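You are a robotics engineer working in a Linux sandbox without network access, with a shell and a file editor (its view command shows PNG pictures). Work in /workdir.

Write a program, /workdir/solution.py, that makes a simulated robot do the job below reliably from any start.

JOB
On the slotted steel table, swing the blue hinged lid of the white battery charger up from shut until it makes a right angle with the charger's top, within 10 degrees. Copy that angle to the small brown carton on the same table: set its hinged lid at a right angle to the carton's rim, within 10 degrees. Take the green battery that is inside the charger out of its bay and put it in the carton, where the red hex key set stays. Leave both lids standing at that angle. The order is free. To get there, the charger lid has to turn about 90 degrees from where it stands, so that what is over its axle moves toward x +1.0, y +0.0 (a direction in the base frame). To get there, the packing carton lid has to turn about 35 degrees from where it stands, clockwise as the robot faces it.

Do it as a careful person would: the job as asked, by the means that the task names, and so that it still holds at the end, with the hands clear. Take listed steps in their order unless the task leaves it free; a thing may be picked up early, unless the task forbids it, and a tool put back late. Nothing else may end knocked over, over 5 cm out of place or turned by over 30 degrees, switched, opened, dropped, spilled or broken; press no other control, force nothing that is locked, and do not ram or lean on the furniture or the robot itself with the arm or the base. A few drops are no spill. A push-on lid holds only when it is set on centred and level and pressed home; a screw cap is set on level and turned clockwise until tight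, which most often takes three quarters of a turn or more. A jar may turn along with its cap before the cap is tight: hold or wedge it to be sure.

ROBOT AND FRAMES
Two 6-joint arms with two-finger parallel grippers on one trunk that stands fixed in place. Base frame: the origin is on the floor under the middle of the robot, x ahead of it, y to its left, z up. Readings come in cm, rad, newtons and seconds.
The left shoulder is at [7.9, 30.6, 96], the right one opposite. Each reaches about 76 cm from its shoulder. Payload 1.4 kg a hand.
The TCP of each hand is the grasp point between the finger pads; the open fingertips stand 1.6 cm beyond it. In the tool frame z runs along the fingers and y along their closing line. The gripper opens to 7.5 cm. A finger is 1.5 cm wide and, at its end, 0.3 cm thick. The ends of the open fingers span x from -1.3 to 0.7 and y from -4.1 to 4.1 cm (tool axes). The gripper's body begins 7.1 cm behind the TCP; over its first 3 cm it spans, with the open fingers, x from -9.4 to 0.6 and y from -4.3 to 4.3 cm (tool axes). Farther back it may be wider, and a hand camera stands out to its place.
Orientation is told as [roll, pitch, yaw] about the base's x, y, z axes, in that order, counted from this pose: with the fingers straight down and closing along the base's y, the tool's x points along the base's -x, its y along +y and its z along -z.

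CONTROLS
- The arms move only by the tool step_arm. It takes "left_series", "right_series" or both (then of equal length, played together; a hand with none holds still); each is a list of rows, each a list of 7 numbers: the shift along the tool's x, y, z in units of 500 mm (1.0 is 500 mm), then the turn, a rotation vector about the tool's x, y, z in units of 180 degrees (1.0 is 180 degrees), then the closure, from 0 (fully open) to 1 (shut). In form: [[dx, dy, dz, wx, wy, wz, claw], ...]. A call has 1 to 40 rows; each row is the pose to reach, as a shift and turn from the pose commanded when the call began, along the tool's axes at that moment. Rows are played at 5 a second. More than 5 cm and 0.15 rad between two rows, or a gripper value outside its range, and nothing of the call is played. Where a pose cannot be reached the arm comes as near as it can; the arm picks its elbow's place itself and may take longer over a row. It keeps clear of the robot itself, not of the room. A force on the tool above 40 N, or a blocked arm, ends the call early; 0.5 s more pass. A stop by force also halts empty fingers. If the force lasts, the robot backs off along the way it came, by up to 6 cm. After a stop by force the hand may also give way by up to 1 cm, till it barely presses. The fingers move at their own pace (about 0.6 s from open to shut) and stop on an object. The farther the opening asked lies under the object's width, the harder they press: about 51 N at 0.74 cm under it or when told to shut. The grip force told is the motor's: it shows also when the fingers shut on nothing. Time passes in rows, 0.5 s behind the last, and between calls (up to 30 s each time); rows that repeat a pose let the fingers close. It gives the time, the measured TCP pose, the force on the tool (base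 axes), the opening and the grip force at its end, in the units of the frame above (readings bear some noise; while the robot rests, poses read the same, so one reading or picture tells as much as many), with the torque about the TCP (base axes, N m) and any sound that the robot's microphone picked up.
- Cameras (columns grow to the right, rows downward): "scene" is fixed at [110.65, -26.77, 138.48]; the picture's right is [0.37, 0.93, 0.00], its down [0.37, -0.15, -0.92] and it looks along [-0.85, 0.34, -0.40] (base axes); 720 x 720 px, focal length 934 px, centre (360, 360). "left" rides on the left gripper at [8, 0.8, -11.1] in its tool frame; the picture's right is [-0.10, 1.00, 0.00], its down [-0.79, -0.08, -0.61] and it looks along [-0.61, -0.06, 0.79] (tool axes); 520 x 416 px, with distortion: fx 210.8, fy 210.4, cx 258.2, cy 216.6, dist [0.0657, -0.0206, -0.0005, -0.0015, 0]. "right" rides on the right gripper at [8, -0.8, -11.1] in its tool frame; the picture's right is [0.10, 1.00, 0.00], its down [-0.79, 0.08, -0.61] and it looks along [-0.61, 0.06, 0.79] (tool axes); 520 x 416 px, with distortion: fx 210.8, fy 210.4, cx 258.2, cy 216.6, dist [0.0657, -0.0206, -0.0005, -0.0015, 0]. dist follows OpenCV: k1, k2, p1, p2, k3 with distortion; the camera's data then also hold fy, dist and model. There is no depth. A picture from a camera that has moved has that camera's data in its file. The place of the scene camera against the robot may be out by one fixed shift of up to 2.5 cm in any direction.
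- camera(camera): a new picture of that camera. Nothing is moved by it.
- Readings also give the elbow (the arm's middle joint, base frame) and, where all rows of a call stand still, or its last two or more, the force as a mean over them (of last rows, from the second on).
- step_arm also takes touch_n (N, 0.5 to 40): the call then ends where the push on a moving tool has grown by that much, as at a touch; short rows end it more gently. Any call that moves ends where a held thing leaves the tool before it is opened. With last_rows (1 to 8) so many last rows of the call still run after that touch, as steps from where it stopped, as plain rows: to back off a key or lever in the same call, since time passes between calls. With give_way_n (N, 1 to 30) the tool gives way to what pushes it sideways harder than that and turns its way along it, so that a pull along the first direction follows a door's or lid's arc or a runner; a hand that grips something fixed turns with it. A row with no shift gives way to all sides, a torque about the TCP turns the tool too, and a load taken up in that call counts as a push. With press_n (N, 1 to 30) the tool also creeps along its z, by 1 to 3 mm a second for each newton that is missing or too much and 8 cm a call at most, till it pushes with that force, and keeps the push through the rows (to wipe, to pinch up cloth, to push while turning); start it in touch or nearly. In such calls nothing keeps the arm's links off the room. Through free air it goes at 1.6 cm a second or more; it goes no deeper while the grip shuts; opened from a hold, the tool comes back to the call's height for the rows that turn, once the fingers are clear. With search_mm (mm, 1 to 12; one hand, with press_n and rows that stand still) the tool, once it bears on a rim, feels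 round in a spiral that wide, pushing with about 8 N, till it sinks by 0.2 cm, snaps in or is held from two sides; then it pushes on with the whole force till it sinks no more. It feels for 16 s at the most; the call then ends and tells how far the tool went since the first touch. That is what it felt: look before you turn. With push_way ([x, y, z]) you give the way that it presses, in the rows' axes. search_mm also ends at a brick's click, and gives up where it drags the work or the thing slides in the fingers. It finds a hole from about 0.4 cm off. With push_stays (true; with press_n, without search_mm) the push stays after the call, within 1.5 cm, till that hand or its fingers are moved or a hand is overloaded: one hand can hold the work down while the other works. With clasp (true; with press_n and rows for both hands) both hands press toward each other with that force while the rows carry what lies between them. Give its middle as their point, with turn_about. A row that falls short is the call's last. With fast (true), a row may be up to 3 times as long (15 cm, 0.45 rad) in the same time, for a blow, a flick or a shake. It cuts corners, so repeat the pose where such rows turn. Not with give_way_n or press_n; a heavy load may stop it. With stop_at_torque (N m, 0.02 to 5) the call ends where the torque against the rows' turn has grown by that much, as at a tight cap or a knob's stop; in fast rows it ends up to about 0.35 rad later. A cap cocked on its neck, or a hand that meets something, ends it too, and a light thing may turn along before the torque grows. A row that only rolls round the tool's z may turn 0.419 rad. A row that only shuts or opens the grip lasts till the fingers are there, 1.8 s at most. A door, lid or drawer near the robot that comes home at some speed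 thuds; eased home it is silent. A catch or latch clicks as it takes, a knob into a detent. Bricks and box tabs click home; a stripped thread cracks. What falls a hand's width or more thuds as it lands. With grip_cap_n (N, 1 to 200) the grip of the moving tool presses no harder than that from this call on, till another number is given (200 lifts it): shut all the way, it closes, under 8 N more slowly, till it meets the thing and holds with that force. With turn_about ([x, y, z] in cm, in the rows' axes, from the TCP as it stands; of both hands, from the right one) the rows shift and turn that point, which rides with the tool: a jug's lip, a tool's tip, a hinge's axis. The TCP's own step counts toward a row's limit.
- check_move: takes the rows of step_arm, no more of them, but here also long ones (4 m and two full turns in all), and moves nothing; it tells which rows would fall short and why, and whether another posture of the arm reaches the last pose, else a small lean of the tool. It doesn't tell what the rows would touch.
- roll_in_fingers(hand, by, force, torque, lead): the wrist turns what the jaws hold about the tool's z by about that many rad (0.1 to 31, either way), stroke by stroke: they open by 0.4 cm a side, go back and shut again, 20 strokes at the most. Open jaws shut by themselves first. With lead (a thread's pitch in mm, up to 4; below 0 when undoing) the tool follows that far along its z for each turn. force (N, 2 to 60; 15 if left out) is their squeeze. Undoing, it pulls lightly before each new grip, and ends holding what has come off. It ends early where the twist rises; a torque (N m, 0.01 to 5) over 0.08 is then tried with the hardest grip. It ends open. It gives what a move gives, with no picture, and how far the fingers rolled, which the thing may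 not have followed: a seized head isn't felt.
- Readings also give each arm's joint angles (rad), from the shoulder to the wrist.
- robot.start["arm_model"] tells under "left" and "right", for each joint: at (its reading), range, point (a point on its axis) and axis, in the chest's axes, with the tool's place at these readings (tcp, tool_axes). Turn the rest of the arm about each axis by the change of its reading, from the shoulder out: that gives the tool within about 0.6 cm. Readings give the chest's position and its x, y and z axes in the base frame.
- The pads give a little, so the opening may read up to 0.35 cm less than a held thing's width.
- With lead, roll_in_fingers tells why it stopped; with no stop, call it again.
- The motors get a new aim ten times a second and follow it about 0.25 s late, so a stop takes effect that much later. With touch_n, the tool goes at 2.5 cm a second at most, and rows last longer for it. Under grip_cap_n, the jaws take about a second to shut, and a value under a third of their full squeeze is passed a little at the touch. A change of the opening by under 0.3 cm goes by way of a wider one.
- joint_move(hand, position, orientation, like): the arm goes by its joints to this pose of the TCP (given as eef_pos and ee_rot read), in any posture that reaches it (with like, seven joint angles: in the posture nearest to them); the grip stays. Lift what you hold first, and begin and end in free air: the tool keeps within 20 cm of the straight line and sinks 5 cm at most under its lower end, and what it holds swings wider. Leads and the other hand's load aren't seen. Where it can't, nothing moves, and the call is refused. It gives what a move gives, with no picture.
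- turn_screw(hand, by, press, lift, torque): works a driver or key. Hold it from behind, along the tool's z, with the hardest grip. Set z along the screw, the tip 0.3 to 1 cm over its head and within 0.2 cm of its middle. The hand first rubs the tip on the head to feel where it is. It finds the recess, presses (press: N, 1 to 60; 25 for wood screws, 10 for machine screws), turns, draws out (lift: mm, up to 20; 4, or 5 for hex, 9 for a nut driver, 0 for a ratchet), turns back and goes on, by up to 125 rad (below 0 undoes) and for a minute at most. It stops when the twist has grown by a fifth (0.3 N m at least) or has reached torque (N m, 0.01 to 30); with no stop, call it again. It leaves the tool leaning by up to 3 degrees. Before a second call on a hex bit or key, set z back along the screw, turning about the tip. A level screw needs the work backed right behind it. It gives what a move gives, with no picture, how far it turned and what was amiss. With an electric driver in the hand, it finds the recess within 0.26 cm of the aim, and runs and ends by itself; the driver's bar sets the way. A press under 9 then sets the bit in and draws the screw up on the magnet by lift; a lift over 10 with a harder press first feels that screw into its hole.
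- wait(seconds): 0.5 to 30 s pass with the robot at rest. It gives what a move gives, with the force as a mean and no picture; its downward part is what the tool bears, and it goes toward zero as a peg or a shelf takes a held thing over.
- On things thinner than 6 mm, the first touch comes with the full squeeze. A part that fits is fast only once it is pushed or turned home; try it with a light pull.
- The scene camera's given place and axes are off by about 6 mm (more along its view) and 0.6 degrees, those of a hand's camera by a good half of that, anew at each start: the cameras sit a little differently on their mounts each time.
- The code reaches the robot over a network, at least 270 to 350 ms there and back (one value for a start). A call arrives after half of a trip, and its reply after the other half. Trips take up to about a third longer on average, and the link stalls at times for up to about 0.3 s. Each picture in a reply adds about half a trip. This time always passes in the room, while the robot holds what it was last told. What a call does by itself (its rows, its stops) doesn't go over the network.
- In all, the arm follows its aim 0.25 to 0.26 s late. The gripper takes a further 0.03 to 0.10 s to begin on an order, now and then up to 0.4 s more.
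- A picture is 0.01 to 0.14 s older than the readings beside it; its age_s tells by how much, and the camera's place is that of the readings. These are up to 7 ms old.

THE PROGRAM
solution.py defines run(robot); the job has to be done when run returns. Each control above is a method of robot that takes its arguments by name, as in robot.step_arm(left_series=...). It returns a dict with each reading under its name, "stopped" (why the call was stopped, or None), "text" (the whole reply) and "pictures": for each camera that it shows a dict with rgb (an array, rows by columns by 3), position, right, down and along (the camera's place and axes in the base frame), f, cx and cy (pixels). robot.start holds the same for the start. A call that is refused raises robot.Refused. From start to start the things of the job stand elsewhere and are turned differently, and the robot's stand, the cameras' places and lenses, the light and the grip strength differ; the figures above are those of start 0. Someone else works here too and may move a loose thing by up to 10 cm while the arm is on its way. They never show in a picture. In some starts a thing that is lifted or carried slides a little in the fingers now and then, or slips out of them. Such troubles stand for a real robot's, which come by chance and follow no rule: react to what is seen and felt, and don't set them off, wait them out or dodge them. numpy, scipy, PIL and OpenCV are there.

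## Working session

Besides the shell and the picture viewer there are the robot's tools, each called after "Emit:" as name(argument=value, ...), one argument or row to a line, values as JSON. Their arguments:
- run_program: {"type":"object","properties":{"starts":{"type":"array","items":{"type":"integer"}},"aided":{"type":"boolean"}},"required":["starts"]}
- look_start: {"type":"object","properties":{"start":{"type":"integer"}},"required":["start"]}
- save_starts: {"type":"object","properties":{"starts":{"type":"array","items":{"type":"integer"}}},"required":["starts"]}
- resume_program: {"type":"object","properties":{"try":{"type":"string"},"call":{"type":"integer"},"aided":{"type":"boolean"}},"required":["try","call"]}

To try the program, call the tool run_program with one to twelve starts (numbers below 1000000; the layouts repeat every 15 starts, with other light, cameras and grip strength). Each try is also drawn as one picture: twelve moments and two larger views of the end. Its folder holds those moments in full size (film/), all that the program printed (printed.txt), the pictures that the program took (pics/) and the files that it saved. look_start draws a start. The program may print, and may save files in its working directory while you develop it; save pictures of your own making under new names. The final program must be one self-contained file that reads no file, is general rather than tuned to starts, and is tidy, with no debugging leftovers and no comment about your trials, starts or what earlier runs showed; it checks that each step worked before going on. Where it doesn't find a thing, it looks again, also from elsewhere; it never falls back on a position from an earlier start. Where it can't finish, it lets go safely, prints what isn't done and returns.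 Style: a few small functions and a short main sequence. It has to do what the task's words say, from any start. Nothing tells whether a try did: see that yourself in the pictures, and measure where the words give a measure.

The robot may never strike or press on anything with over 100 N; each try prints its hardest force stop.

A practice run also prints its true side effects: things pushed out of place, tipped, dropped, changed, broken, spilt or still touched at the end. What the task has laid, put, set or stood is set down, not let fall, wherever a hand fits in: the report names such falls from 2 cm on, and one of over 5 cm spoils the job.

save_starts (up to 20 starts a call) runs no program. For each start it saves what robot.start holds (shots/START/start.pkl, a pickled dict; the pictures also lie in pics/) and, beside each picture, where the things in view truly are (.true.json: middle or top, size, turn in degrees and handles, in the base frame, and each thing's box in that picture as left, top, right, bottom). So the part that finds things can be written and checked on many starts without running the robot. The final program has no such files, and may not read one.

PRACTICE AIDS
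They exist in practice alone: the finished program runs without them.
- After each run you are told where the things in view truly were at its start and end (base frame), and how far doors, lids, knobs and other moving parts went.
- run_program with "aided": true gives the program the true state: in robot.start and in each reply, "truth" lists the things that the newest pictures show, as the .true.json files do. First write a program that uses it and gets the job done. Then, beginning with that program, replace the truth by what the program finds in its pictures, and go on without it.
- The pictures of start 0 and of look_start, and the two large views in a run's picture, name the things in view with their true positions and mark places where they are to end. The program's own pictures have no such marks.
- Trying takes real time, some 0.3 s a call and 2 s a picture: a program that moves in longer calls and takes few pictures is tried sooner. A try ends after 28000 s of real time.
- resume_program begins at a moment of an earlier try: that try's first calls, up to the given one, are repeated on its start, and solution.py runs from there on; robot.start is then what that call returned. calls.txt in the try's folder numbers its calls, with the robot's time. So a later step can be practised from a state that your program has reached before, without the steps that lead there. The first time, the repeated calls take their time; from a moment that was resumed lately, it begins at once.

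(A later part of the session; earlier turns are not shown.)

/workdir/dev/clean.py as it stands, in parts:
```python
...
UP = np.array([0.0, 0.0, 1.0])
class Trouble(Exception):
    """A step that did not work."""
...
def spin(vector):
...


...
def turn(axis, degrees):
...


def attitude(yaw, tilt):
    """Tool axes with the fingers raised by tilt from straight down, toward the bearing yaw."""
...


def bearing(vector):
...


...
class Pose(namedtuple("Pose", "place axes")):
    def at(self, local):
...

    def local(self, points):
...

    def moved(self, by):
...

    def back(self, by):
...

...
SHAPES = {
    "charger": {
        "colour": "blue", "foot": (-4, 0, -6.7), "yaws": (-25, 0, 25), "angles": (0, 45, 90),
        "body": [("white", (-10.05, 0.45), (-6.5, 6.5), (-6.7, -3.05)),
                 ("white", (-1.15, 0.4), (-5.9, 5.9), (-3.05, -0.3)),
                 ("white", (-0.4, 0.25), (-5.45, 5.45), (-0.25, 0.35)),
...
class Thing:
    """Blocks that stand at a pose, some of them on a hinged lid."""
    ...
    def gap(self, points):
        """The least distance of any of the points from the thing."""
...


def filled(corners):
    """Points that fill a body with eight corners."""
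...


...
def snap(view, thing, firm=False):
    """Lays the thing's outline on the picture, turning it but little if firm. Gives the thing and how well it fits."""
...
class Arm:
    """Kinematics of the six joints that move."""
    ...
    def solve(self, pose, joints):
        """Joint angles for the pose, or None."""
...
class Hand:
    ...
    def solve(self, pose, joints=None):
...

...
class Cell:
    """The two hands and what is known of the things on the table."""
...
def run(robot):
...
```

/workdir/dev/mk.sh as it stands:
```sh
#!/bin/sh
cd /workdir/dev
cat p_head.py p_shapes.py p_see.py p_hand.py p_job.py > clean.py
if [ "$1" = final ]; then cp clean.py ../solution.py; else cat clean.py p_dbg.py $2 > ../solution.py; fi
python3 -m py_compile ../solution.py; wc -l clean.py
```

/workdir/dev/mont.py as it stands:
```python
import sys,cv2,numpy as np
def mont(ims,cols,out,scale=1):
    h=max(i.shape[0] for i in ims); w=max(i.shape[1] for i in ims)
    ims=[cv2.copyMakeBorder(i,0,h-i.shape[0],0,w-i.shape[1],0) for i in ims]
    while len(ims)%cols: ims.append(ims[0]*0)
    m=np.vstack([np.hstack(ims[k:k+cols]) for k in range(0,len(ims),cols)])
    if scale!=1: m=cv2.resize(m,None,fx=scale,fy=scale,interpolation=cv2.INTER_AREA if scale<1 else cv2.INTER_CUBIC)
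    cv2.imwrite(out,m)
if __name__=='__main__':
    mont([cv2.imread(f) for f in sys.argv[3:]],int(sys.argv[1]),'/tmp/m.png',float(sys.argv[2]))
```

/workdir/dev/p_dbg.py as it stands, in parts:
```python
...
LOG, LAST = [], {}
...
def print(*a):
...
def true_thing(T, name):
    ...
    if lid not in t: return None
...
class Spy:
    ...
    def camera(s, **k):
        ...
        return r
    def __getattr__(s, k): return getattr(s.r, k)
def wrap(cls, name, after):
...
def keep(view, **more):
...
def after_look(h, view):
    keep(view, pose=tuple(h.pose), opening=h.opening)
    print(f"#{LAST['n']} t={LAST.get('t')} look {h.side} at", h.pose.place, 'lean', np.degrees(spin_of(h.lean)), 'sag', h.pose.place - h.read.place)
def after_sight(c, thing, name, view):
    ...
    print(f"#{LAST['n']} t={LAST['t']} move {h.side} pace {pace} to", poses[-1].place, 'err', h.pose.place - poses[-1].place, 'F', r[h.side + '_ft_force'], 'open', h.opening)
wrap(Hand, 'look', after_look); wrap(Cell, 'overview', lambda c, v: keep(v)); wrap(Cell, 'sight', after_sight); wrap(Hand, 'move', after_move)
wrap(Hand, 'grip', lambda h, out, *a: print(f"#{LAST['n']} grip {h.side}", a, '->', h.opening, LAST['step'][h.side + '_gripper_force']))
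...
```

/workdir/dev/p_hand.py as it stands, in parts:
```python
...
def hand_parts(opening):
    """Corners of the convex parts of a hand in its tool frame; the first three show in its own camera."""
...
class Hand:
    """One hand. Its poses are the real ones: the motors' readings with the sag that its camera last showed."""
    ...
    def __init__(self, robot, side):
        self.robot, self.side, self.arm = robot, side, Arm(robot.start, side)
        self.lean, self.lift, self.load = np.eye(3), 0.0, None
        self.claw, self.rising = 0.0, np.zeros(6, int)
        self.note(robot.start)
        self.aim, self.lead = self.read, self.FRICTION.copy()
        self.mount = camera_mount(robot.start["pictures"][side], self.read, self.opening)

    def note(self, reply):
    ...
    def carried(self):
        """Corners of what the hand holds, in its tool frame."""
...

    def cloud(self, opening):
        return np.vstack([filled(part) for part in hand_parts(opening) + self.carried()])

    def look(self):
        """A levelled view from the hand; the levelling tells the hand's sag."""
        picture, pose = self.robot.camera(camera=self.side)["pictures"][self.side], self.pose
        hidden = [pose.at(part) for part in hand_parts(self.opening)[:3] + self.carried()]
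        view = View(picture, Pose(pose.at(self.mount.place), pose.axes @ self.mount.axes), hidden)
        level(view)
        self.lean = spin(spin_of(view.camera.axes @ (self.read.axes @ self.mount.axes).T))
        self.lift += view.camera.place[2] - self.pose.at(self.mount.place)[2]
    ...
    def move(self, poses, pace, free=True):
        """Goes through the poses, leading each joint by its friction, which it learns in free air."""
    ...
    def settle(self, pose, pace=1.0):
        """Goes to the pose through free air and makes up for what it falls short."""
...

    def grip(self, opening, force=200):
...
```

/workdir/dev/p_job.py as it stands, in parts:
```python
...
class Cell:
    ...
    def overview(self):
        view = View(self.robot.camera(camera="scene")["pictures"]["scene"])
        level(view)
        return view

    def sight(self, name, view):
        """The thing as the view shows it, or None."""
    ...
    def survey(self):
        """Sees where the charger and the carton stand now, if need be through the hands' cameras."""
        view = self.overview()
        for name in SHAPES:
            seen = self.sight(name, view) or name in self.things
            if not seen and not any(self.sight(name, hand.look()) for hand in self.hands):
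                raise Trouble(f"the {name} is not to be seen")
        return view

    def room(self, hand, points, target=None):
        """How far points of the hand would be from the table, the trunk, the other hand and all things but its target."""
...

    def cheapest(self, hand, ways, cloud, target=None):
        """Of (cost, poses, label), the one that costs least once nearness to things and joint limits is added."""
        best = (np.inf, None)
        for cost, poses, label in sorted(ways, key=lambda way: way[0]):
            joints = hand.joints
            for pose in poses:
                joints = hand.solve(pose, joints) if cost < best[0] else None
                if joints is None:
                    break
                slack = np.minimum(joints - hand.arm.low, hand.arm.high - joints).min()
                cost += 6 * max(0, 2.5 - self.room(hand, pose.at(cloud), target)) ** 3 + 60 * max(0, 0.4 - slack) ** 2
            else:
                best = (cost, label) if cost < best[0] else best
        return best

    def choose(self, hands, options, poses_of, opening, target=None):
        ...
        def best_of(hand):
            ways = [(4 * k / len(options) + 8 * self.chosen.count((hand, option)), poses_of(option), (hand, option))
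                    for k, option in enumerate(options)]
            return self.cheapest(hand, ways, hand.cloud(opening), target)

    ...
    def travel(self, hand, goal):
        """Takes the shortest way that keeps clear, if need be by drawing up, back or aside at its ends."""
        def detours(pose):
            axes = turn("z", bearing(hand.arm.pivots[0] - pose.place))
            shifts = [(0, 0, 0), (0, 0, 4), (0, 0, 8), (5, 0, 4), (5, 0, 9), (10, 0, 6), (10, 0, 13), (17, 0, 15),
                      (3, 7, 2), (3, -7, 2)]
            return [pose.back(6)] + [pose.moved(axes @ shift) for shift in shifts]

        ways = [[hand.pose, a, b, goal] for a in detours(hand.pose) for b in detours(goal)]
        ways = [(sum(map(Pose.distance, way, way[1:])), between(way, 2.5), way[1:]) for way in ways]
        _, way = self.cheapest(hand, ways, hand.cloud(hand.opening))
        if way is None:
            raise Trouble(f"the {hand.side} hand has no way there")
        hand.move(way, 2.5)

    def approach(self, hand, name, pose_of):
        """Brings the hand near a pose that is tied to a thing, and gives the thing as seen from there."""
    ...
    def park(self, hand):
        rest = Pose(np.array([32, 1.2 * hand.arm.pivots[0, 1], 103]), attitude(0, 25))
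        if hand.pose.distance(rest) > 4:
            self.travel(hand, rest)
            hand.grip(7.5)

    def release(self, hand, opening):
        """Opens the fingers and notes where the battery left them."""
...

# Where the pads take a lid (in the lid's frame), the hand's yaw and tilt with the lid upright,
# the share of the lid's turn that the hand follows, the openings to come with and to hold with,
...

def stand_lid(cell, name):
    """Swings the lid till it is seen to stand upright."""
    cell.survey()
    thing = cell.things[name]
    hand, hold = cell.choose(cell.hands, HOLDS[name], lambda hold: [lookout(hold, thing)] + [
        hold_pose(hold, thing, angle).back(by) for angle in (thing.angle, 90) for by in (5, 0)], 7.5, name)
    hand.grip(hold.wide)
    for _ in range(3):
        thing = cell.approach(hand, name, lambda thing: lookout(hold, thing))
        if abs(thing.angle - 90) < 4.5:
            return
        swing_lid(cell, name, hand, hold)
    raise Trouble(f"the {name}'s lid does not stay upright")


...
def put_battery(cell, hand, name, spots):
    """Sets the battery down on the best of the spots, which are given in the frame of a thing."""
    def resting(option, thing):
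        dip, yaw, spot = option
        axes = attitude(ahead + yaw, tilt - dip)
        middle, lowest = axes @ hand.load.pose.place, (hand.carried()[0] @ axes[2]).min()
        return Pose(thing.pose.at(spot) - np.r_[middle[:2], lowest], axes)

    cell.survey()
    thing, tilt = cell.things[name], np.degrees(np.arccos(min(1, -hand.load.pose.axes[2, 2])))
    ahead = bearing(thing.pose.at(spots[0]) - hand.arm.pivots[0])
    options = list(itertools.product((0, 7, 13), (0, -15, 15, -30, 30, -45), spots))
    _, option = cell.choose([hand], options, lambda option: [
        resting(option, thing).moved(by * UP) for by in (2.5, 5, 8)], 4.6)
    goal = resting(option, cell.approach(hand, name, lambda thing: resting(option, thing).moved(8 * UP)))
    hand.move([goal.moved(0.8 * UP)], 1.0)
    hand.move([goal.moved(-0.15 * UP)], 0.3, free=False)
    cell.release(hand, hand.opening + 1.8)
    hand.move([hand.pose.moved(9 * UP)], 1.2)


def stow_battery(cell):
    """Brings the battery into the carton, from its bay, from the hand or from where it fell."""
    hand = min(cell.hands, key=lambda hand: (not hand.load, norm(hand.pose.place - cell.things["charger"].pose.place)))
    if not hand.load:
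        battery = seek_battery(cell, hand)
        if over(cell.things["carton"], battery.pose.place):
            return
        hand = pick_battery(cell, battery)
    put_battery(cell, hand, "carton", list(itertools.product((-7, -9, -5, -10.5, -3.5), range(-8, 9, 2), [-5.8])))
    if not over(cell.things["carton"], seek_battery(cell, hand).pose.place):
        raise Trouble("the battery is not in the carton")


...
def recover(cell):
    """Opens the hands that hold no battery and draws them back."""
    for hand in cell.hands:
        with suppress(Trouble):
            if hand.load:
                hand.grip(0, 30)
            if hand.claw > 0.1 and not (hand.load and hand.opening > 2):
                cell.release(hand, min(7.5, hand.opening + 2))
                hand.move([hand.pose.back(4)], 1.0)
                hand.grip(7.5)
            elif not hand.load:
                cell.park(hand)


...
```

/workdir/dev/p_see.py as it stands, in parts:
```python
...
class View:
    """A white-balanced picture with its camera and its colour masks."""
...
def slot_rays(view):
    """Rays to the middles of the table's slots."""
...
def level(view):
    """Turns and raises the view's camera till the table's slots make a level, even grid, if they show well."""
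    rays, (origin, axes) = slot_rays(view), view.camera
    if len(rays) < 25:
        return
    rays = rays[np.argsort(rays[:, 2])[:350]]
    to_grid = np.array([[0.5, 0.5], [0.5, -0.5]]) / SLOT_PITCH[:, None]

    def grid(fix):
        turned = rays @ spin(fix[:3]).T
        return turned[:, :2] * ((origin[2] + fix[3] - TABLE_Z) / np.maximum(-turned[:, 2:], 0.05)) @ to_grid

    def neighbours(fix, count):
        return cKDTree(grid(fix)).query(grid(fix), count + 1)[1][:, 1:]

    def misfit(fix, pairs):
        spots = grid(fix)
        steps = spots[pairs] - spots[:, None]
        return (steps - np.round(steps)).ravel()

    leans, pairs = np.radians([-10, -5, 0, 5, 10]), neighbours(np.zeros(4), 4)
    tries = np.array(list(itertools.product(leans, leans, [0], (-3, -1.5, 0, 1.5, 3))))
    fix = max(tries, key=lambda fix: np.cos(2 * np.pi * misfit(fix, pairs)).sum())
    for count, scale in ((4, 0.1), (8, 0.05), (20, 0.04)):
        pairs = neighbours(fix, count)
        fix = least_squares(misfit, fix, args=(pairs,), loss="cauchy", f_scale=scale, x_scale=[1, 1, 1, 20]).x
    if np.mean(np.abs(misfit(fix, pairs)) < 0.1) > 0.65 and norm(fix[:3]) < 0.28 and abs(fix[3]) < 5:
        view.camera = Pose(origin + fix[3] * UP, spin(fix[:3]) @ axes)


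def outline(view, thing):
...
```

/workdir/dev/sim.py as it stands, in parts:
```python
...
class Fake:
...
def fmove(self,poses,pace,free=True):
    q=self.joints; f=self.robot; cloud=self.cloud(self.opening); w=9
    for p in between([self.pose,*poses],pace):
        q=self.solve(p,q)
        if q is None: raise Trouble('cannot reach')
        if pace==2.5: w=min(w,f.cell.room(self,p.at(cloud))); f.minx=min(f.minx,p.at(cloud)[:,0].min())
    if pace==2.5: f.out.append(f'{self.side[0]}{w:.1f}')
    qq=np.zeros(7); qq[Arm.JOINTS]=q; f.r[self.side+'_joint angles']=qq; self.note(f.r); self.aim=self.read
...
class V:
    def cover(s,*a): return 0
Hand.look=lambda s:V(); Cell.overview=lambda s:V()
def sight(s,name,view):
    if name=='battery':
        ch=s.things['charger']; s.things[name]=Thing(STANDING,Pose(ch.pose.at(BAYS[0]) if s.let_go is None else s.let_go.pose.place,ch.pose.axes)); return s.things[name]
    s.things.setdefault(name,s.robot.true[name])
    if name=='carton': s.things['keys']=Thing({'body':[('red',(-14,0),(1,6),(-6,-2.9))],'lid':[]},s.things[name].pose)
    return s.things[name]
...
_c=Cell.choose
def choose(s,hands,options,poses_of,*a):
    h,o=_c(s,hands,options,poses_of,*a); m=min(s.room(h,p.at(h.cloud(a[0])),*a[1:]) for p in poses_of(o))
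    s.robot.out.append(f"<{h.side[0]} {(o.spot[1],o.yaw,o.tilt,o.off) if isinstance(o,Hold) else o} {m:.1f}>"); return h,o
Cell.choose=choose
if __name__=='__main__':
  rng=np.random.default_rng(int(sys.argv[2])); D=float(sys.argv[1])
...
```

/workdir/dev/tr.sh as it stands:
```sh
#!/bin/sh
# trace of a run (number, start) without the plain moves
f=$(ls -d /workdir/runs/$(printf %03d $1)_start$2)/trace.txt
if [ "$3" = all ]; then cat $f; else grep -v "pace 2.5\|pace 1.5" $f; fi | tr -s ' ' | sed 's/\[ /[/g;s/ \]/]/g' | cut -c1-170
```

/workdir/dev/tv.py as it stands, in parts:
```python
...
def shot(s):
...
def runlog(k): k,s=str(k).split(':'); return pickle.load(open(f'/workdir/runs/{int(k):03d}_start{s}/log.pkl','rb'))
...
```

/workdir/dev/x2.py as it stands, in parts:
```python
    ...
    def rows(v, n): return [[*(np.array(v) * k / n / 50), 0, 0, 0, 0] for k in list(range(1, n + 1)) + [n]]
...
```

```bash
cd /workdir/runs/011_start105; ls; sed -n 28,34p calls.txt | cut -c1-400; cd /workdir/dev; ./tr.sh 11 105 all | sed -n 28,44p; python3 -c "
import pickle
st=pickle.load(open('/workdir/shots/0/start.pkl','rb'))
for k,v in st['arm_model']['right'].items(): print(k,v)
"
```

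```text
calls.txt
film
film.png
log.pkl
pics
printed.txt
solution.py
trace.txt
28 76.1 s camera
29 80.2 s step_arm
30 82.3 s step_arm
31 84.0 s step_arm
32 86.5 s step_arm
33 88.4 s step_arm
34 91.3 s step_arm
#20 t=51.6 move right pace 1.0 to [55.01 -14.02 90.53] err [-0.15 0.01 -0.12] F [-4.0, -1.0, -0.1] open 4.58
#21 t=52.9 move right pace 1.0 to [55.01 -14.02 90.53] err [0.02 0.12 -0.1] F [-4.8, -0.5, -1.3] open 4.58
#22 t=54.2 move right pace 1.0 to [55.01 -14.02 90.53] err [-0.21 -0.05 -0.44] F [4.3, 2.4, -0.9] open 4.58
#23 grip right (0, 30) -> 2.5 29.8
#24 t=59.4 move right pace 0.7 to [54.84 -14.17 93.58] err [-0.23 -0.24 -0.34] F [-0.3, -0.2, -3.7] open 2.5
#25 t=61.1 move right pace 1.5 to [51.58 -14.09 95.9] err [-0.12 0.06 -0.31] F [3.8, 1.8, -0.4] open 2.5
#26 scene charger [59.01 -17.5 91.74] yaw -1.1 angle 93.7 merit 52 | true [59.9 -17. 91.7] yaw -1.0 angle 93.5
#26 scene carton [44.56 19.2 91.24] yaw 119.6 angle 124.5 merit 163 | true [45.1 19.3 91.1] yaw 120.0 angle 125.0 keys [-1.84 5.06]
 chose right (0, -15, (-7, 8, -5.8))
#27 t=75.7 move right pace 2.5 to [40.47 8.65 97.4] err [-0.14 -0.3 -0.31] F [-2.3, -4.3, -1.5] open 2.5
#28 t=75.7 look right at [40.49 8.05 96.95] lean [-1.37 0.98 -1.3] sag [-0.11 -0.76 -0.76]
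#28 right carton [44.83 19.26 91.14] yaw 119.6 angle 124.9 merit 148 | true [45.1 19.3 91.1] yaw 120.0 angle 125.0 keys [-0.28 3.02]
#29 t=80.2 move right pace 1.0 to [40.72 8.72 90.11] err [-0.16 0.03 0.37] F [0.4, -0.8, 2.8] open 2.5
#30 t=82.3 move right pace 0.3 to [40.72 8.72 89.16] err [0.24 0.53 0.84] F [-0.3, 0.1, 4.2] open 2.5
 !! None ["right hand out of reach, approached as far as the arm can: row 1 (row 1: the arm can't take that pose from this posture; short by 0.0 cm and 0.052 rad)"]
stow_battery: the right hand stopped short (out of reach)
#32 grip right (6.27,) -> 6.32 0.1
at [-0.00506, 0.46653, 0.0, 1.62874, 1.04074, 1.57708, -0.00436]
range [[-2.58309, 3.01942], [-1.53589, 2.05949], [0.0, 0.0], [0.03491, 3.05433], [-1.53589, 1.53589], [0.03491, 3.10669], [-2.05949, 2.05949]]
point [[6.0, -30.0, -4.09], [8.0, -30.01, 0.0], [8.0, -30.01, 0.0], [19.87, -30.07, 23.58], [44.08, -30.19, 16.5], [48.08, -30.21, 9.13], [44.15, -30.21, 5.58]]
axis [[0.0, 0.0, 1.0], [0.005, 1.0, 0.0], [0.0, 0.0, 0.0], [0.005, 1.0, 0.0], [0.005, 1.0, 0.0], [-1.0, 0.005, -0.0056], [0.0055, -0.0064, -1.0]]
slides [False, False, False, False, False, False, False]
tcp [39.82, -30.29, -7.55]
tool_axes [[-1.0, 0.0006, -0.0055], [0.0007, 1.0, -0.0064], [0.0055, -0.0064, -1.0]]
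```

```bash
cd /workdir/dev; cat > /tmp/q.py <<'E'
import sys; sys.path.insert(0,'/workdir/dev')
from tv import *
L=runlog('11:105'); st,T=shot(0); a=Arm(st,'right')
for e in L:
    if 'pose' in e and e['n']==28:
        p=Pose(*e['pose']); q=a.solve(p,a.zero); print(q,a.low,a.high)
        p=p.moved(np.array([0,0,-8.])); q=a.solve(p,q); print(q)
E
python3 /tmp/q.py; cat x2.py; cat ../runs/013_start0/printed.txt | cut -c1-250 | head -40
```

```text
[0.93 0.35 1.69 0.21 1.92 0.24] [-2.53 -1.49  0.43 -1.49  0.33 -2.01] [2.97 2.01 3.   1.49 3.06 2.01]
[ 0.93  0.46  1.87 -0.08  1.92  0.24]
def run(robot):
    def show(tag, r): _print(tag, r['right_eef_pos'], r['right_ee_rot'], r['stopped'], [l[:200] for l in r['text'].split('\n') if 'reach' in l or 'command' in l])
    def rows(v, n): return [[*(np.array(v) * k / n / 50), 0, 0, 0, 0] for k in list(range(1, n + 1)) + [n]]
    show('up', robot.step_arm(right_series=rows((0, 0, -16), 5)))
    show('out 30', robot.step_arm(right_series=rows((-30, 0, 0), 10)))
    show('still', robot.step_arm(right_series=rows((0, 0, 0), 2)))
    r = robot.step_arm(right_series=rows((30, 0, 0), 10)); show('back 30', r)
    t = r['t']
    j = robot.joint_move(hand='right', position=r['right_eef_pos'], orientation=r['right_ee_rot'], like=r['right_joint angles']); show('joint_move', j); _print(j['t'] - t)
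    show('still', robot.step_arm(right_series=rows((0, 0, 0), 2)))
up [39.52, -30.3, 101.12] [-0.007, -0.01, -0.002] None ['right hand out of reach, approached as far as the arm can: row 5 (row 5: joint 4 at its end (1 is at the shoulder); short by 3.2 cm and 0.0 rad)']
out 30 [39.86, -30.31, 101.12] [-0.007, -0.014, -0.002] None ['right hand out of reach, approached as far as the arm can: row 1 (row 1: joint 4 at its end (1 is at the shoulder); short by 2.6 cm and 0.0 rad)']
still [39.86, -30.31, 101.12] [-0.007, -0.016, -0.002] None []
back 30 [17.0, -30.28, 100.94] [-0.007, -0.014, -0.003] None ['right hand out of reach, approached as far as the arm can: row 8 (row 8: joint 4 at its end (1 is at the shoulder); short by 0.8 cm and 0.0 rad)']
joint_move [16.99, -30.26, 100.93] [-0.007, -0.012, -0.002] None []
1.0
still [16.99, -30.26, 100.93] [-0.007, -0.012, -0.002] None []
```

```bash
cd /workdir/dev; cp p_job.py old/p_job_v2.py; cp p_hand.py old/p_hand_v2.py; python3 - <<'E'
import re
def sub(f,a,b):
    s=open(f).read(); assert s.count(a)==1,(f,a,s.count(a)); open(f,'w').write(s.replace(a,b))
H='p_hand.py'; J='p_job.py'
sub(H,'''    def cloud(self, opening):
        return np.vstack([filled(part) for part in hand_parts(opening) + self.carried()])

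    def look(self):
        """A levelled view from the hand; the levelling tells the hand's sag."""
        picture, pose = self.robot.camera(camera=self.side)["pictures"][self.side], self.pose
        hidden = [pose.at(part) for part in hand_parts(self.opening)[:3] + self.carried()]
        view = View(picture, Pose(pose.at(self.mount.place), pose.axes @ self.mount.axes), hidden)
        level(view)
''','''    def glance(self):
        picture, pose = self.robot.camera(camera=self.side)["pictures"][self.side], self.pose
        hidden = [pose.at(part) for part in hand_parts(self.opening)[:3] + self.carried()]
        return level(View(picture, Pose(pose.at(self.mount.place), pose.axes @ self.mount.axes), hidden))

    def look(self):
        """A view from the hand, whose levelling also tells the hand's sag."""
        view = self.glance()
''')
sub(H,'''                self.aim, self.lead = self.read, self.FRICTION.copy()
                raise Trouble(f"the {self.side} hand stopped short ({reply['stopped'] or 'out of reach'})")
''','''                self.halt(reply)
                raise Trouble(f"the {self.side} hand stopped short ({reply['stopped'] or 'out of reach'})")

    def halt(self, reply):
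        """Makes the pose that the hand has got to its commanded one."""
        self.aim, self.lead = self.read, self.FRICTION.copy()
        if not reply["stopped"]:
            place, axes, joints = (reply[self.side + key] for key in ("_eef_pos", "_ee_rot", "_joint angles"))
            self.robot.joint_move(hand=self.side, position=place, orientation=axes, like=joints)
''')
sub('p_see.py','''    """Turns and raises the view's camera till the table's slots make a level, even grid, if they show well."""
    rays, (origin, axes) = slot_rays(view), view.camera
    if len(rays) < 25:
        return
''','''    """The view, its camera turned and raised till the table's slots make a level, even grid, if they show well."""
    rays, (origin, axes) = slot_rays(view), view.camera
    if len(rays) < 25:
        return view
''')
sub('p_see.py','''        view.camera = Pose(origin + fix[3] * UP, spin(fix[:3]) @ axes)
''','''        view.camera = Pose(origin + fix[3] * UP, spin(fix[:3]) @ axes)
    return view
''')
sub(J,'''        view = View(self.robot.camera(camera="scene")["pictures"]["scene"])
        level(view)
        return view
''','''        return level(View(self.robot.camera(camera="scene")["pictures"]["scene"]))
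''')
sub(J,'''        for name in SHAPES:
            seen = self.sight(name, view) or name in self.things
            if not seen and not any(self.sight(name, hand.look()) for hand in self.hands):
                raise Trouble(f"the {name} is not to be seen")
        return view
''','''        unseen = [name for name in SHAPES if not self.sight(name, view) and name not in self.things]
        unseen = [name for name in unseen if not any(self.sight(name, hand.look()) for hand in self.hands)]
        if unseen:
            raise Trouble(f"the {unseen[0]} is not to be seen")
        return view
''')
sub(J,'''    def cheapest(self, hand, ways, cloud, target=None):
        """Of (cost, poses, label), the one that costs least once nearness to things and joint limits is added."""
        best = (np.inf, None)
''','''    def cheapest(self, hand, ways, parts, target=None):
        """Of (cost, poses, label), the one that costs least once nearness to things and joint limits is added."""
        best, cloud = (np.inf, None), np.vstack([filled(part) for part in parts])
''')
sub(J,"hand.cloud(opening), target)","hand_parts(opening), target)")
sub(J,"hand.cloud(hand.opening))","hand_parts(hand.opening) + hand.carried())")
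sub(J,'''        rest = Pose(np.array([32, 1.2 * hand.arm.pivots[0, 1], 103]), attitude(0, 25))
''','''        shoulder = hand.arm.pivots[0, 1]
        rest = Pose(np.array([32, 1.2 * shoulder, 103]), attitude(-15 * np.sign(shoulder), 25))
''')
s=open(J).read()
a=s.index("# Where the pads take a lid"); b=s.index("def stand_lid")
s=s[:a]+'''# How a lid is led: how far from the hinge the pads are with it shut and upright, the share of its turn that the hand
# follows, and the openings to come with and to lead with; then the place along the hinge, the hand's yaw and tilt
# with the lid upright, and how far behind that the hand stands to look.
Hold = namedtuple("Hold", "radii follow wide narrow along yaw tilt off")
HOLDS = {
    "charger": [Hold((7.55, 8.0), 0.16, 6.0, 0.0, 0, 0, tilt, off) for off in (10, 7) for tilt in (46, 50)],
    "carton": [Hold((7.5, 7.5), 0.6, 7.5, 3.0 + abs(yaw) / 30, 9.3 * end, -90 * end + yaw, tilt, off)
               for yaw in (0, -15, 15, -28, 28, -40, 40) for tilt in (73, 68, 79) for off in (10, 5) for end in (1, -1)],
}


def hold_pose(hold, thing, angle):
    spot = turn("y", angle) @ (-np.interp(angle, (0, 90), hold.radii), hold.along, 0.15)
    axes = thing.pose.axes @ turn("y", hold.follow * (angle - 90)) @ attitude(hold.yaw, hold.tilt)
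    return Pose(thing.pose.at(spot) - axes @ (-0.35, 0, 1.0), axes)


def lookout(hold, thing):
    """A pose behind the hold from which the hand sees the whole thing."""
    place = hold_pose(hold, thing, 90).place + thing.pose.axes @ turn("z", hold.yaw) @ (-hold.off, 0, 2.5)
    return Pose(place, thing.pose.axes @ attitude(hold.yaw, 47))


def swing_lid(cell, name, hand, hold):
    """Takes the lid loosely between the fingers and leads it on till it is seen to stand upright."""
    thing = cell.approach(hand, name, lambda thing: hold_pose(hold, thing, thing.angle).back(5))
    hand.settle(hold_pose(hold, thing, thing.angle))
    hand.grip(hold.narrow, 2)
    led, short = thing.angle, 90 - thing.angle
    for _ in range(5):
        hand.move([hold_pose(hold, thing, angle) for angle in np.linspace(led, led + short, 8)], 0.6, free=False)
        cell.things[name] = Thing(thing.shape, thing.pose, 90)
        near = cell.sight(name, hand.glance())
        seen = cell.sight(name, cell.overview()) or near
        led, short = led + short, 90 - seen.angle if seen else 0
        if not 2.5 < abs(short) < 25:
            break
    hand.grip(hold.wide)
    hand.move([hand.pose.back(5)], 1.5)


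'''+s[b:]
open(J,'w').write(s)
sub(J,'''    thing, tilt = cell.things[name], np.degrees(np.arccos(min(1, -hand.load.pose.axes[2, 2])))
    ahead = bearing(thing.pose.at(spots[0]) - hand.arm.pivots[0])
''','''    thing, tilt = cell.things[name], np.degrees(np.arccos(min(1, -hand.load.pose.axes[2, 2])))
    ahead = bearing(thing.pose.at(spots[0]) - hand.arm.pivots[0])
    spots = [spot for spot in spots if cell.room(hand, thing.pose.at([spot]) + 3.5 * UP) > 2.9]
''')
sub(J,"for by in (2.5, 5, 8)], 4.6)","for by in (0, 3, 8)], 4.6)")
sub(J,'''                cell.release(hand, min(7.5, hand.opening + 2))
                hand.move([hand.pose.back(4)], 1.0)
''','''                cell.release(hand, min(7.5, hand.opening + 2.5))
                hand.move([hand.pose.back(4)], 1.0)
''')
D='p_dbg.py'
sub(D,"wrap(Hand, 'look', after_look);","wrap(Hand, 'look', after_look); wrap(Hand, 'glance', lambda h, v: keep(v, pose=tuple(h.pose), opening=h.opening));")
sub(D,"    keep(view, pose=tuple(h.pose), opening=h.opening)\n    print(","    LOG[-1].update(camera=tuple(view.camera), pose=tuple(h.pose))\n    print(")
sub(D,"    def __getattr__(s, k)","    def joint_move(s, **k):\n        LAST['n'] += 1; print('   !! resync'); return s.r.joint_move(**k)\n    def __getattr__(s, k)")
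S='sim.py'
sub(S,"cloud=self.cloud(self.opening)","cloud=np.vstack([filled(p) for p in hand_parts(self.opening)+self.carried()])")
sub(S,"p.at(h.cloud(a[0]))","p.at(np.vstack([filled(x) for x in hand_parts(a[0])]))")
sub(S,"o.spot[1]","o.along")
sub(S,"Hand.look=lambda s:V();","Hand.look=Hand.glance=lambda s:V(); green_spots=lambda *a:[];")
E
./mk.sh dev; python3 sim.py 0 0
```

```text
908 clean.py
0  <r (0, 0, 46, 10) 2.6> r1.9 r4.1 r3.8 <r (0, 55, (-0.6, 0, 1.8)) 0.4> r2.6 <r (7, -15, (-9, -2, -5.8)) 0.1> r2.5 r6.4 l2.0 <r (9.3, -90, 73, 10) 2.4> r3.8 r2.7 r3.8 r3.8 minx 10 8s
1  <r (0, 0, 46, 10) 2.6> r3.1 r4.1 r3.8 <r (0, 55, (-0.6, 0, 1.8)) 0.4> r2.6 <r (7, 15, (-5, -4, -5.8)) 2.0> r3.0 r6.2 l1.9 <l (9.3, -75, 68, 5) 3.7> l3.9 l3.0 l3.7 l2.4 minx 11 7s
2  <r (0, 0, 46, 10) 2.6> r1.7 r4.1 r3.8 <r (0, 55, (-0.6, 0, 1.8)) 0.4> r2.6 <r (0, 15, (-7, -2, -5.8)) 0.9> r3.2 r7.4 l2.2 <l (9.3, -75, 68, 10) 5.7> l5.5 l3.5 l3.9 l5.7 minx 13 10s
3  <r (0, 0, 46, 10) 2.6> r1.9 r4.1 r3.8 <r (0, 55, (-0.6, 0, 1.8)) 0.4> r2.6 <r (7, 15, (-7, -2, -5.8)) 1.1> r2.6 r8.2 l1.8 <l (9.3, -90, 73, 10) 4.1> l7.6 l3.8 l4.2 l8.2 minx 16 8s
4  <r (0, 0, 46, 10) 2.6> r1.8 r4.1 r3.8 <r (0, 55, (-0.6, 0, 1.8)) 0.4> r2.6 <r (7, 15, (-7, -4, -5.8)) 1.6> r2.6 r8.2 l1.8 <l (9.3, -90, 73, 10) 4.1> l7.6 l3.8 l4.2 l8.2 minx 16 8s
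5  <r (0, 0, 46, 10) 2.6> r1.8 r4.1 r3.8 <r (0, 55, (-0.6, 0, 1.8)) 0.4> r2.6 <r (7, 0, (-5, -4, -5.8)) 2.2> r2.7 r6.7 l1.9 <l (9.3, -75, 73, 10) 5.5> l9.0 l3.7 l4.0 l8.1 minx 16 6s
6  <r (0, 0, 46, 10) 2.6> r1.8 r4.1 r3.8 <r (0, 55, (-0.6, 0, 1.8)) 0.4> r2.6 <r (7, 0, (-5, -4, -5.8)) 2.2> r2.5 r6.6 l1.9 <l (9.3, -62, 73, 10) 6.0> l9.0 l3.7 l3.8 l8.1 minx 16 6s
7  <r (0, 0, 46, 10) 2.6> r1.9 r4.1 r3.8 <r (0, 55, (-0.6, 0, 1.8)) 0.4> r2.6 <r (7, 0, (-5, -4, -5.8)) 2.1> r2.7 r6.4 l2.0 <l (9.3, -75, 73, 10) 5.5> l9.0 l3.7 l4.0 l8.1 minx 16 7s
8  <r (0, 0, 46, 10) 2.6> r1.8 r4.1 r3.8 <r (0, 55, (-0.6, 0, 1.8)) 0.4> r2.6 <r (0, 15, (-7, -2, -5.8)) 0.9> r1.9 r6.7 l2.6 <l (9.3, -90, 68, 10) 5.3> l7.6 l3.6 l4.1 l7.9 minx 16 8s
9  <r (0, 0, 46, 10) 2.6> r1.9 r4.1 r3.8 <r (0, 55, (-0.6, 0, 1.8)) 0.4> r2.6 <r (13, 30, (-7, -4, -5.8)) 2.0> r2.8 r6.8 l1.9 <l (9.3, -90, 73, 10) 4.1> l7.6 l3.8 l4.2 l7.9 minx 16 6s
10  <r (0, 0, 46, 10) 2.6> r1.6 r4.1 r3.8 <r (0, 55, (-0.6, 0, 1.8)) 0.4> r2.6 <r (0, 0, (-7, -4, -5.8)) 0.9> r2.4 r6.5 l1.8 <l (9.3, -90, 73, 10) 4.1> l7.6 l3.8 l4.2 l8.2 minx 16 7s
11  <r (0, 0, 46, 10) 2.6> r1.9 r4.1 r3.8 <r (0, 55, (-0.6, 0, 1.8)) 0.4> r2.6 <r (7, -15, (-5, -4, -5.8)) 2.3> r2.5 r6.6 l2.0 <l (9.3, -62, 68, 10) 7.3> l9.0 l3.5 l3.7 l8.1 minx 16 6s
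12  <r (0, 0, 46, 10) 2.6> r3.1 r4.1 r3.8 <r (0, 55, (-0.6, 0, 1.8)) 0.4> r2.6 <r (7, 15, (-5, -4, -5.8)) 2.1> r1.8 r5.4 l-0.1 <l (9.3, -90, 68, 10) 5.3> l5.3 l3.6 l4.1 l5.3 minx 12 9s
13  <r (0, 0, 46, 10) 2.6> r1.8 r4.1 r3.8 <r (0, 55, (-0.6, 0, 1.8)) 0.4> r2.6 <r (7, 15, (-5, -4, -5.8)) 2.1> r3.0 r6.3 l1.9 <l (9.3, -90, 68, 10) 5.3> l6.1 l3.6 l4.1 l6.1 minx 13 8s
14  <r (0, 0, 46, 10) 2.6> r1.7 r4.1 r3.8 <r (0, 55, (-0.6, 0, 1.8)) 0.4> r2.6 <r (7, 30, (-7, -4, -5.8)) 2.2> r1.8 r6.7 l2.4 <l (9.3, -90, 73, 10) 4.1> l7.6 l3.8 l4.2 l8.2 minx 16 7s
```

```bash
cd /workdir/dev; cat > /tmp/q.py <<'E'
import sys; sys.path.insert(0,'/workdir/dev')
exec(open('/workdir/dev/sim.py').read().split("if __name__")[0])
def choose(s,hands,options,poses_of,*a):
    if hands[0].load and len(hands)==1:
        h=hands[0]; cloud=np.vstack([filled(x) for x in hand_parts(4.6)]); rows=[]
        for k,o in enumerate(options):
            c,_=s.cheapest(h,[(4*k/len(options),poses_of(o),1)],hand_parts(4.6))
            p=poses_of(o)[0]; q=h.solve(p)
            rows.append((round(c,1),o,[round(s.room(h,p.at(cloud)),1) for p in poses_of(o)],{n:round(t.gap(p.at(cloud)),1) for n,t in s.things.items()},round(p.at(cloud)[:,2].min()-85,1),q))
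        for r in sorted(rows,key=lambda r:r[0])[:6]: print(str(r).replace('np.float64',''))
        raise SystemExit
    return _c(s,hands,options,poses_of,*a)
Cell.choose=choose
st,T=shot(int(sys.argv[1])); f=Fake(st); f.out=[]; f.minx=99; f.true={n:true_thing(T,n) for n in SHAPES}; print(f.true['carton'].pose.place,bearing(f.true['carton'].pose.axes[:,0])); run(f)
E
for s in 0 2 10; do python3 /tmp/q.py $s; done
```

```text
[45.1 19.3 91.1] 119.99999999999999
((83.8), (7, -15, (-9, -2, -5.8)), [(0.1), (2.1), (5.7)], {'charger': (16.5), 'carton': (0.1), 'keys': (2.3)}, (3.3), array([0.8 , 0.88, 1.07, 0.37, 1.79, 0.2 ]))
((85.5), (7, -15, (-7, -2, -5.8)), [(0.1), (2.1), (6.0)], {'charger': (18.3), 'carton': (0.1), 'keys': (2.3)}, (3.3), array([0.84, 0.91, 1.01, 0.41, 1.82, 0.23]))
((86.6), (0, -15, (-7, -2, -5.8)), [(0.3), (1.0), (4.2)], {'charger': (17.8), 'carton': (0.3), 'keys': (1.9)}, (1.5), array([0.85, 0.82, 1.27, 0.12, 1.85, 0.21]))
((86.6), (0, -15, (-9, -2, -5.8)), [(0.3), (1.0), (4.2)], {'charger': (15.9), 'carton': (0.3), 'keys': (1.9)}, (1.5), array([0.81, 0.79, 1.32, 0.1 , 1.82, 0.18]))
((86.7), (0, -15, (-5, -2, -5.8)), [(0.3), (1.0), (4.1)], {'charger': (19.6), 'carton': (0.3), 'keys': (1.9)}, (1.5), array([0.88, 0.85, 1.21, 0.16, 1.88, 0.23]))
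((88.3), (7, 15, (-9, -2, -5.8)), [(0.1), (1.6), (5.8)], {'charger': (8.7), 'carton': (0.1), 'keys': (1.4)}, (3.3), array([ 0.7 ,  0.88,  1.06,  0.38,  1.33, -0.22]))
[50.  24.7 91.1] 94.0
((29.0), (0, 15, (-7, -2, -5.8)), [(0.9), (2.5), (5.1)], {'charger': (12.5), 'carton': (0.9), 'keys': (0.9)}, (1.5), array([ 0.76,  1.01,  0.93,  0.26,  1.37, -0.14]))
((95.0), (0, 15, (-9, -2, -5.8)), [(-0.0), (2.1), (6.3)], {'charger': (10.7), 'carton': (-0.0), 'keys': (0.9)}, (1.5), array([ 0.73,  0.94,  1.05,  0.21,  1.34, -0.16]))
((98.0), (0, 0, (-9, -2, -5.8)), [(0.0), (1.6), (4.3)], {'charger': (15.0), 'carton': (0.0), 'keys': (0.9)}, (1.5), array([0.78, 0.92, 1.1 , 0.17, 1.6 , 0.02]))
((101.8), (0, 0, (-9, -4, -5.8)), [(0.0), (1.6), (4.3)], {'charger': (14.0), 'carton': (0.0), 'keys': (2.0)}, (1.5), array([0.76, 1.  , 0.95, 0.24, 1.58, 0.01]))
((112.1), (0, 15, (-10.5, -2, -5.8)), [(-0.0), (1.2), (5.6)], {'charger': (9.3), 'carton': (-0.0), 'keys': (0.9)}, (1.5), array([ 0.71,  0.89,  1.13,  0.18,  1.33, -0.18]))
((114.4), (0, 15, (-10.5, -4, -5.8)), [(-0.0), (1.2), (5.6)], {'charger': (8.6), 'carton': (-0.0), 'keys': (1.9)}, (1.5), array([ 0.68,  0.98,  0.98,  0.25,  1.31, -0.19]))
[56.5 18.6 91.1] 66.0
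((23.0), (0, 0, (-7, -4, -5.8)), [(0.9), (3.2), (5.9)], {'charger': (13.1), 'carton': (0.9), 'keys': (1.9)}, (1.5), array([0.68, 0.92, 1.09, 0.17, 1.62, 0.04]))
((23.4), (0, 0, (-7, -2, -5.8)), [(0.9), (3.1), (5.9)], {'charger': (14.4), 'carton': (0.9), 'keys': (0.9)}, (1.5), array([0.71, 0.88, 1.17, 0.14, 1.65, 0.06]))
((23.7), (0, 15, (-7, -4, -5.8)), [(0.9), (3.4), (6.6)], {'charger': (8.9), 'carton': (0.9), 'keys': (1.9)}, (1.5), array([ 0.62,  0.93,  1.06,  0.2 ,  1.36, -0.15]))
((24.4), (0, 0, (-7, -6, -5.8)), [(0.9), (2.2), (5.7)], {'charger': (11.4), 'carton': (0.9), 'keys': (3.1)}, (1.5), array([0.65, 0.97, 1.01, 0.21, 1.6 , 0.02]))
((27.2), (0, 15, (-7, -6, -5.8)), [(0.9), (2.1), (5.6)], {'charger': (7.0), 'carton': (0.9), 'keys': (3.4)}, (1.5), array([ 0.59,  0.99,  0.95,  0.26,  1.34, -0.17]))
((28.8), (0, 0, (-5, -4, -5.8)), [(1.0), (1.6), (4.5)], {'charger': (14.2), 'carton': (1.0), 'keys': (1.6)}, (1.5), array([0.7 , 1.02, 0.91, 0.26, 1.64, 0.05]))
```

```bash
cd /workdir/dev; cat > /tmp/q2.py <<'E'
import sys; sys.path.insert(0,'/workdir/dev')
from tv import *
class Fake:
    def __init__(s,st): s.start=st
    def camera(s,camera): return s.start
st,T=shot(0)
for t in T: print({k:v for k,v in t.items() if k!='box'})
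for s in list(range(200,220)):
    st,T=shot(s); t0=time.time(); c=Cell(Fake(st)); t1=time.time()
    v=c.overview(); out=[]
    for n in SHAPES:
        th=c.sight(n,v); tr=true_thing(T,n)
        out+=[n,th.pose.place-tr.pose.place,round((bearing(th.pose.axes[:,0])-bearing(tr.pose.axes[:,0])+180)%360-180,1),round(th.angle-tr.angle,1),'%d'%snap(v,th)[1]] if th and tr else [n,th and 'no truth', 'true' if tr else 'hidden']
    ca=true_thing(T,'carton'); k=[t for t in T if 'key' in t['name']]
    print(s,np.array(st['pictures']['scene']['position']).round(),*out,c.keys and c.keys[2],[ca.pose.local(np.array(t['centre']))[:2] for t in k] if ca else '',round(time.time()-t1,1))
E
python3 /tmp/q2.py
```

```text
{'name': 'charger lid', 'centre': [56.0, -17.0, 91.2], 'handles': [[52.6, -17.0, 91.8]], 'moves': 'turns', 'axis': [0.0, 1.0, 0.0], 'pivot': [60.0, -17.0, 91.7], 'now': 0.1, 'shut_open': [0.0, 105.0]}
{'name': 'packing carton lid', 'centre': [43.0, 23.1, 97.6], 'handles': [[40.9, 26.7, 103.3]], 'moves': 'turns', 'axis': [-0.87, -0.5, 0.0], 'pivot': [45.1, 19.3, 91.1], 'now': 125.0, 'shut_open': [0.0, 125.0]}
{'name': 'packing carton', 'centre': [48.6, 13.2, 88.0], 'size': [22.0, 14.0, 6.0], 'yaw': 30.0, 'tilt': 0, 'foot_top_z': [85.0, 91.0]}
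{'name': 'battery charger', 'centre': [55.2, -17.0, 88.2], 'size': [13.0, 10.5, 6.4], 'yaw': -90.0, 'tilt': 0, 'foot_top_z': [85.0, 91.4]}
{'name': 'hex key set', 'centre': [45.6, 11.5, 86.7], 'size': [10.5, 3.6, 2.8], 'yaw': -60.0, 'tilt': 0, 'foot_top_z': [85.3, 88.1]}
{'name': 'alkaline battery', 'centre': [69.3, 20.8, 87.9], 'size': [2.6, 2.6, 5.0], 'yaw': -140.0, 'tilt': 0, 'foot_top_z': [85.4, 90.4]}
{'name': 'alkaline battery', 'centre': [69.3, 15.1, 87.9], 'size': [2.6, 2.6, 5.0], 'yaw': -115.0, 'tilt': 0, 'foot_top_z': [85.4, 90.4]}
{'name': 'battery tray', 'centre': [74.5, 18.0, 85.8], 'size': [11.5, 16.0, 1.6], 'yaw': -88.0, 'tilt': 0, 'foot_top_z': [85.0, 86.6]}
{'name': 'limit switch roller lever', 'centre': [79.3, 56.6, 87.6], 'moves': 'turns', 'axis': [0.0, 1.0, 0.0], 'pivot': [77.4, 56.4, 87.1], 'now': -0.0, 'shut_open': [0.0, 9.0]}
{'name': 'rechargeable battery', 'centre': [74.5, 14.9, 87.9], 'size': [2.6, 2.6, 5.0], 'yaw': -65.0, 'tilt': 0, 'foot_top_z': [85.4, 90.4]}
200 [ 92. -59. 127.] charger [ 0.52  0.16 -0.01] 0.2 -0.1 45 carton [0.41 0.28 0.05] -0.1 -0.3 113 [-0.92  5.16] [array([-7.04,  3.59])] 5.1
201 [ 76. -67. 132.] charger [0.29 0.43 0.  ] 0.2 0.0 34 carton [0.18 0.7  0.  ] 0.1 -0.2 154 [-1.3   5.51] [array([-6.96,  3.54])] 4.7
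202 [134. -59. 145.] charger [-0.56 -0.74 -0.01] -0.2 -0.5 42 carton [-0.57 -0.61  0.04] 0.2 -0.2 122 [-0.97  4.92] [array([-6.98,  3.46])] 3.8
203 [ 95. -58. 138.] charger [-0.06  0.53 -0.02] 0.1 0.8 37 carton [-0.29  0.73  0.09] 0.3 -0.2 169 [0.45 6.43] [array([-6.98,  3.55])] 4.7
204 [107. -50. 124.] charger [-0.15 -0.61 -0.01] -0.1 -0.1 31 carton [-0.3  -0.5   0.06] 0.1 -0.4 224 [-1.08  4.32] [array([-7.01,  3.59])] 5.2
205 [126.  -7. 133.] charger [-0.94  0.02  0.01] -0.0 0.1 59 carton [-0.97  0.17  0.06] 0.5 -0.2 178 [-1.1   5.62] [array([-7.01,  3.45])] 4.7
206 [ 83. -67. 125.] charger [ 0.9   0.36 -0.03] 0.1 -0.2 57 carton [0.89 0.48 0.05] -0.3 -0.3 138 [-1.42  5.68] [array([-6.97,  3.6 ])] 5.2
207 [108. -29. 138.] charger [ 0.46 -0.11  0.02] 0.1 -0.3 59 carton [0.41 0.07 0.14] 0.0 -0.1 184 [-0.89  6.13] [array([-7.01,  3.45])] 4.8
208 [119.   6. 121.] charger [-1.14  0.34 -0.03] 0.3 0.0 55 carton [-1.21  0.43  0.11] 0.2 -0.3 157 [-1.97  4.56] [array([-6.99,  3.42])] 5.1
209 [110. -42. 125.] charger [-0.54  0.37  0.01] -0.0 0.3 52 carton [-0.62  0.52  0.12] 0.4 -0.6 172 [-1.54  6.62] [array([-7.  ,  3.44])] 5.6
210 [119.  19. 129.] charger [-0.4   0.86 -0.01] -0.0 0.4 47 carton [-0.51  0.97  0.12] -0.3 -0.6 154 [-0.97  5.33] [array([-7.  ,  3.47])] 7.2
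211 [113.  -9. 123.] charger [0.87 0.15 0.02] 0.1 -0.5 54 carton [0.93 0.26 0.15] -0.4 -0.4 165 [-1.61  5.92] [array([-6.93,  3.54])] 5.7
212 [117. -30. 124.] charger [-0.18 -0.53 -0.  ] -0.1 -0.8 44 carton [-0.24 -0.32  0.06] 0.5 -0.2 148 [-1.23  7.02] [array([-7.07,  3.5 ])] 5.2
213 [115. -45. 123.] charger [-0.83 -0.37 -0.02] -0.2 -0.6 44 carton [-0.76 -0.29  0.05] -0.2 -0.7 184 [-1.52  4.17] [array([-7.  ,  3.53])] 5.9
214 [145. -52. 143.] charger [-0.38  0.99 -0.01] 0.2 -0.2 40 carton [-0.37  1.04  0.07] 0.6 -0.1 156 [-1.37  5.14] [array([-7.04,  3.5 ])] 4.7
215 [119. -83. 126.] charger [-1.06  0.78 -0.01] 0.6 -0.4 48 carton [-1.11  0.91  0.05] -0.5 -0.6 95 [0.12 4.72] [array([-7.04,  3.59])] 5.3
216 [117. -78. 145.] charger [ 0.72 -0.19 -0.01] 0.2 0.7 47 carton [0.47 0.07 0.01] 0.1 -0.3 126 [-0.82  5.46] [array([-6.96,  3.54])] 4.2
217 [ 85. -62. 136.] charger [0.02 1.04 0.  ] 0.4 0.4 32 carton [-0.08  1.18  0.01] 0.3 -0.7 152 [-0.68  5.43] [array([-6.98,  3.46])] 6.0
218 [122.  -4. 141.] charger [-1.04  0.82 -0.  ] -0.1 -0.1 50 carton [-1.12  1.01  0.14] 0.1 -0.1 189 [-0.59  5.52] [array([-6.98,  3.55])] 6.3
219 [111. -41. 132.] charger [ 0.88 -0.02  0.01] 0.3 0.0 54 carton [ 0.94 -0.04  0.23] -0.1 -0.5 216 [-0.54  5.84] [array([-7.01,  3.59])] 6.5
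```

```bash
cd /workdir/dev; sed -i 's/(1,6),(-6,-2.9)/(-1.3,5.8),(-6,-2.9)/' sim.py; sed -i 's/(0, -15, 15, -30, 30, -45), spots/(0, -15, 15, -30, 30, -45, 45, -60, 60), spots/; s/range(-8, 9, 2), \[-5.8\]/np.linspace(-7.5, 7.5, 11), [-5.8]/' p_job.py; ./mk.sh dev; python3 sim.py 0 0 | sed 's/np.float64//g' | cut -c1-4,80-220
```

```text
908 clean.py
0  <r (0, 30, (-9, (-4.5), -5.8)) -0.0> r3.2 stow_battery: cannot reach l2.0 r1.3 <r (9.3, -90, 73, 10) 2.4> r3.8 r2.7 r3.8 r3.8 minx 10 24s
1  <r (7, 15, (-7, (-6.0), -5.8)) 1.6> r2.8 r6.5 l1.9 <l (9.3, -75, 68, 5) 3.7> l3.9 l3.0 l3.7 l2.4 minx 11 14s
2  <r (0, 0, (-9, (-4.5), -5.8)) -0.0> r3.0 stow_battery: cannot reach l2.2 r1.3 <l (9.3, -75, 68, 10) 5.7> l5.5 l3.5 l3.9 l5.7 minx 13 24s
3  <r (0, 15, (-7, (-4.5), -5.8)) 0.9> r2.0 r5.9 l1.8 <l (9.3, -90, 73, 10) 4.1> l7.6 l3.8 l4.2 l8.2 minx 16 15s
4  <r (7, 15, (-7, (-4.5), -5.8)) 1.2> r2.5 r8.2 l1.8 <l (9.3, -90, 73, 10) 4.1> l7.6 l3.8 l4.2 l8.2 minx 16 16s
5  <r (7, -15, (-7, (-6.0), -5.8)) 1.6> r3.2 r6.5 l1.9 <l (9.3, -75, 73, 10) 5.5> l9.0 l3.7 l4.0 l8.1 minx 16 13s
6  <r (7, -30, (-7, (-6.0), -5.8)) 1.6> r3.1 r6.4 l1.9 <l (9.3, -62, 73, 10) 6.0> l9.0 l3.7 l3.8 l8.1 minx 16 13s
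7  <r (7, -15, (-7, (-6.0), -5.8)) 1.6> r2.7 r6.6 l2.0 <l (9.3, -75, 73, 10) 5.5> l9.0 l3.7 l4.0 l8.1 minx 16 12s
8  <r (0, 15, (-9, (-4.5), -5.8)) -0.0> r2.8 stow_battery: cannot reach l2.6 r1.3 <l (9.3, -90, 68, 10) 5.3> l7.6 l3.6 l4.1 l7.9 minx 16 19s
9  <r (7, 30, (-7, (-6.0), -5.8)) 1.5> r2.3 r6.6 l1.9 <l (9.3, -90, 73, 10) 4.1> l7.6 l3.8 l4.2 l7.9 minx 16 11s
10  <r (0, 0, (-7, (-4.5), -5.8)) 0.9> r2.3 r6.5 l1.8 <l (9.3, -90, 73, 10) 4.1> l7.6 l3.8 l4.2 l8.2 minx 16 13s
11  <r (7, -45, (-7, (-6.0), -5.8)) 1.6> r3.1 r6.4 l2.0 <l (9.3, -62, 68, 10) 7.3> l9.0 l3.5 l3.7 l8.1 minx 16 11s
12  <r (7, 0, (-7, (-6.0), -5.8)) 1.6> r1.8 r6.6 l-0.1 <l (9.3, -90, 68, 10) 5.3> l5.3 l3.6 l4.1 l5.3 minx 12 13s
13  <r (0, 15, (-5, (-6.0), -5.8)) 1.5> r2.9 r6.4 l1.9 <l (9.3, -90, 68, 10) 5.3> l6.1 l3.6 l4.1 l6.1 minx 13 10s
14  <r (7, 0, (-7, (-6.0), -5.8)) 1.6> r2.7 r6.6 l2.4 <l (9.3, -90, 73, 10) 4.1> l7.6 l3.8 l4.2 l8.2 minx 16 9s
```

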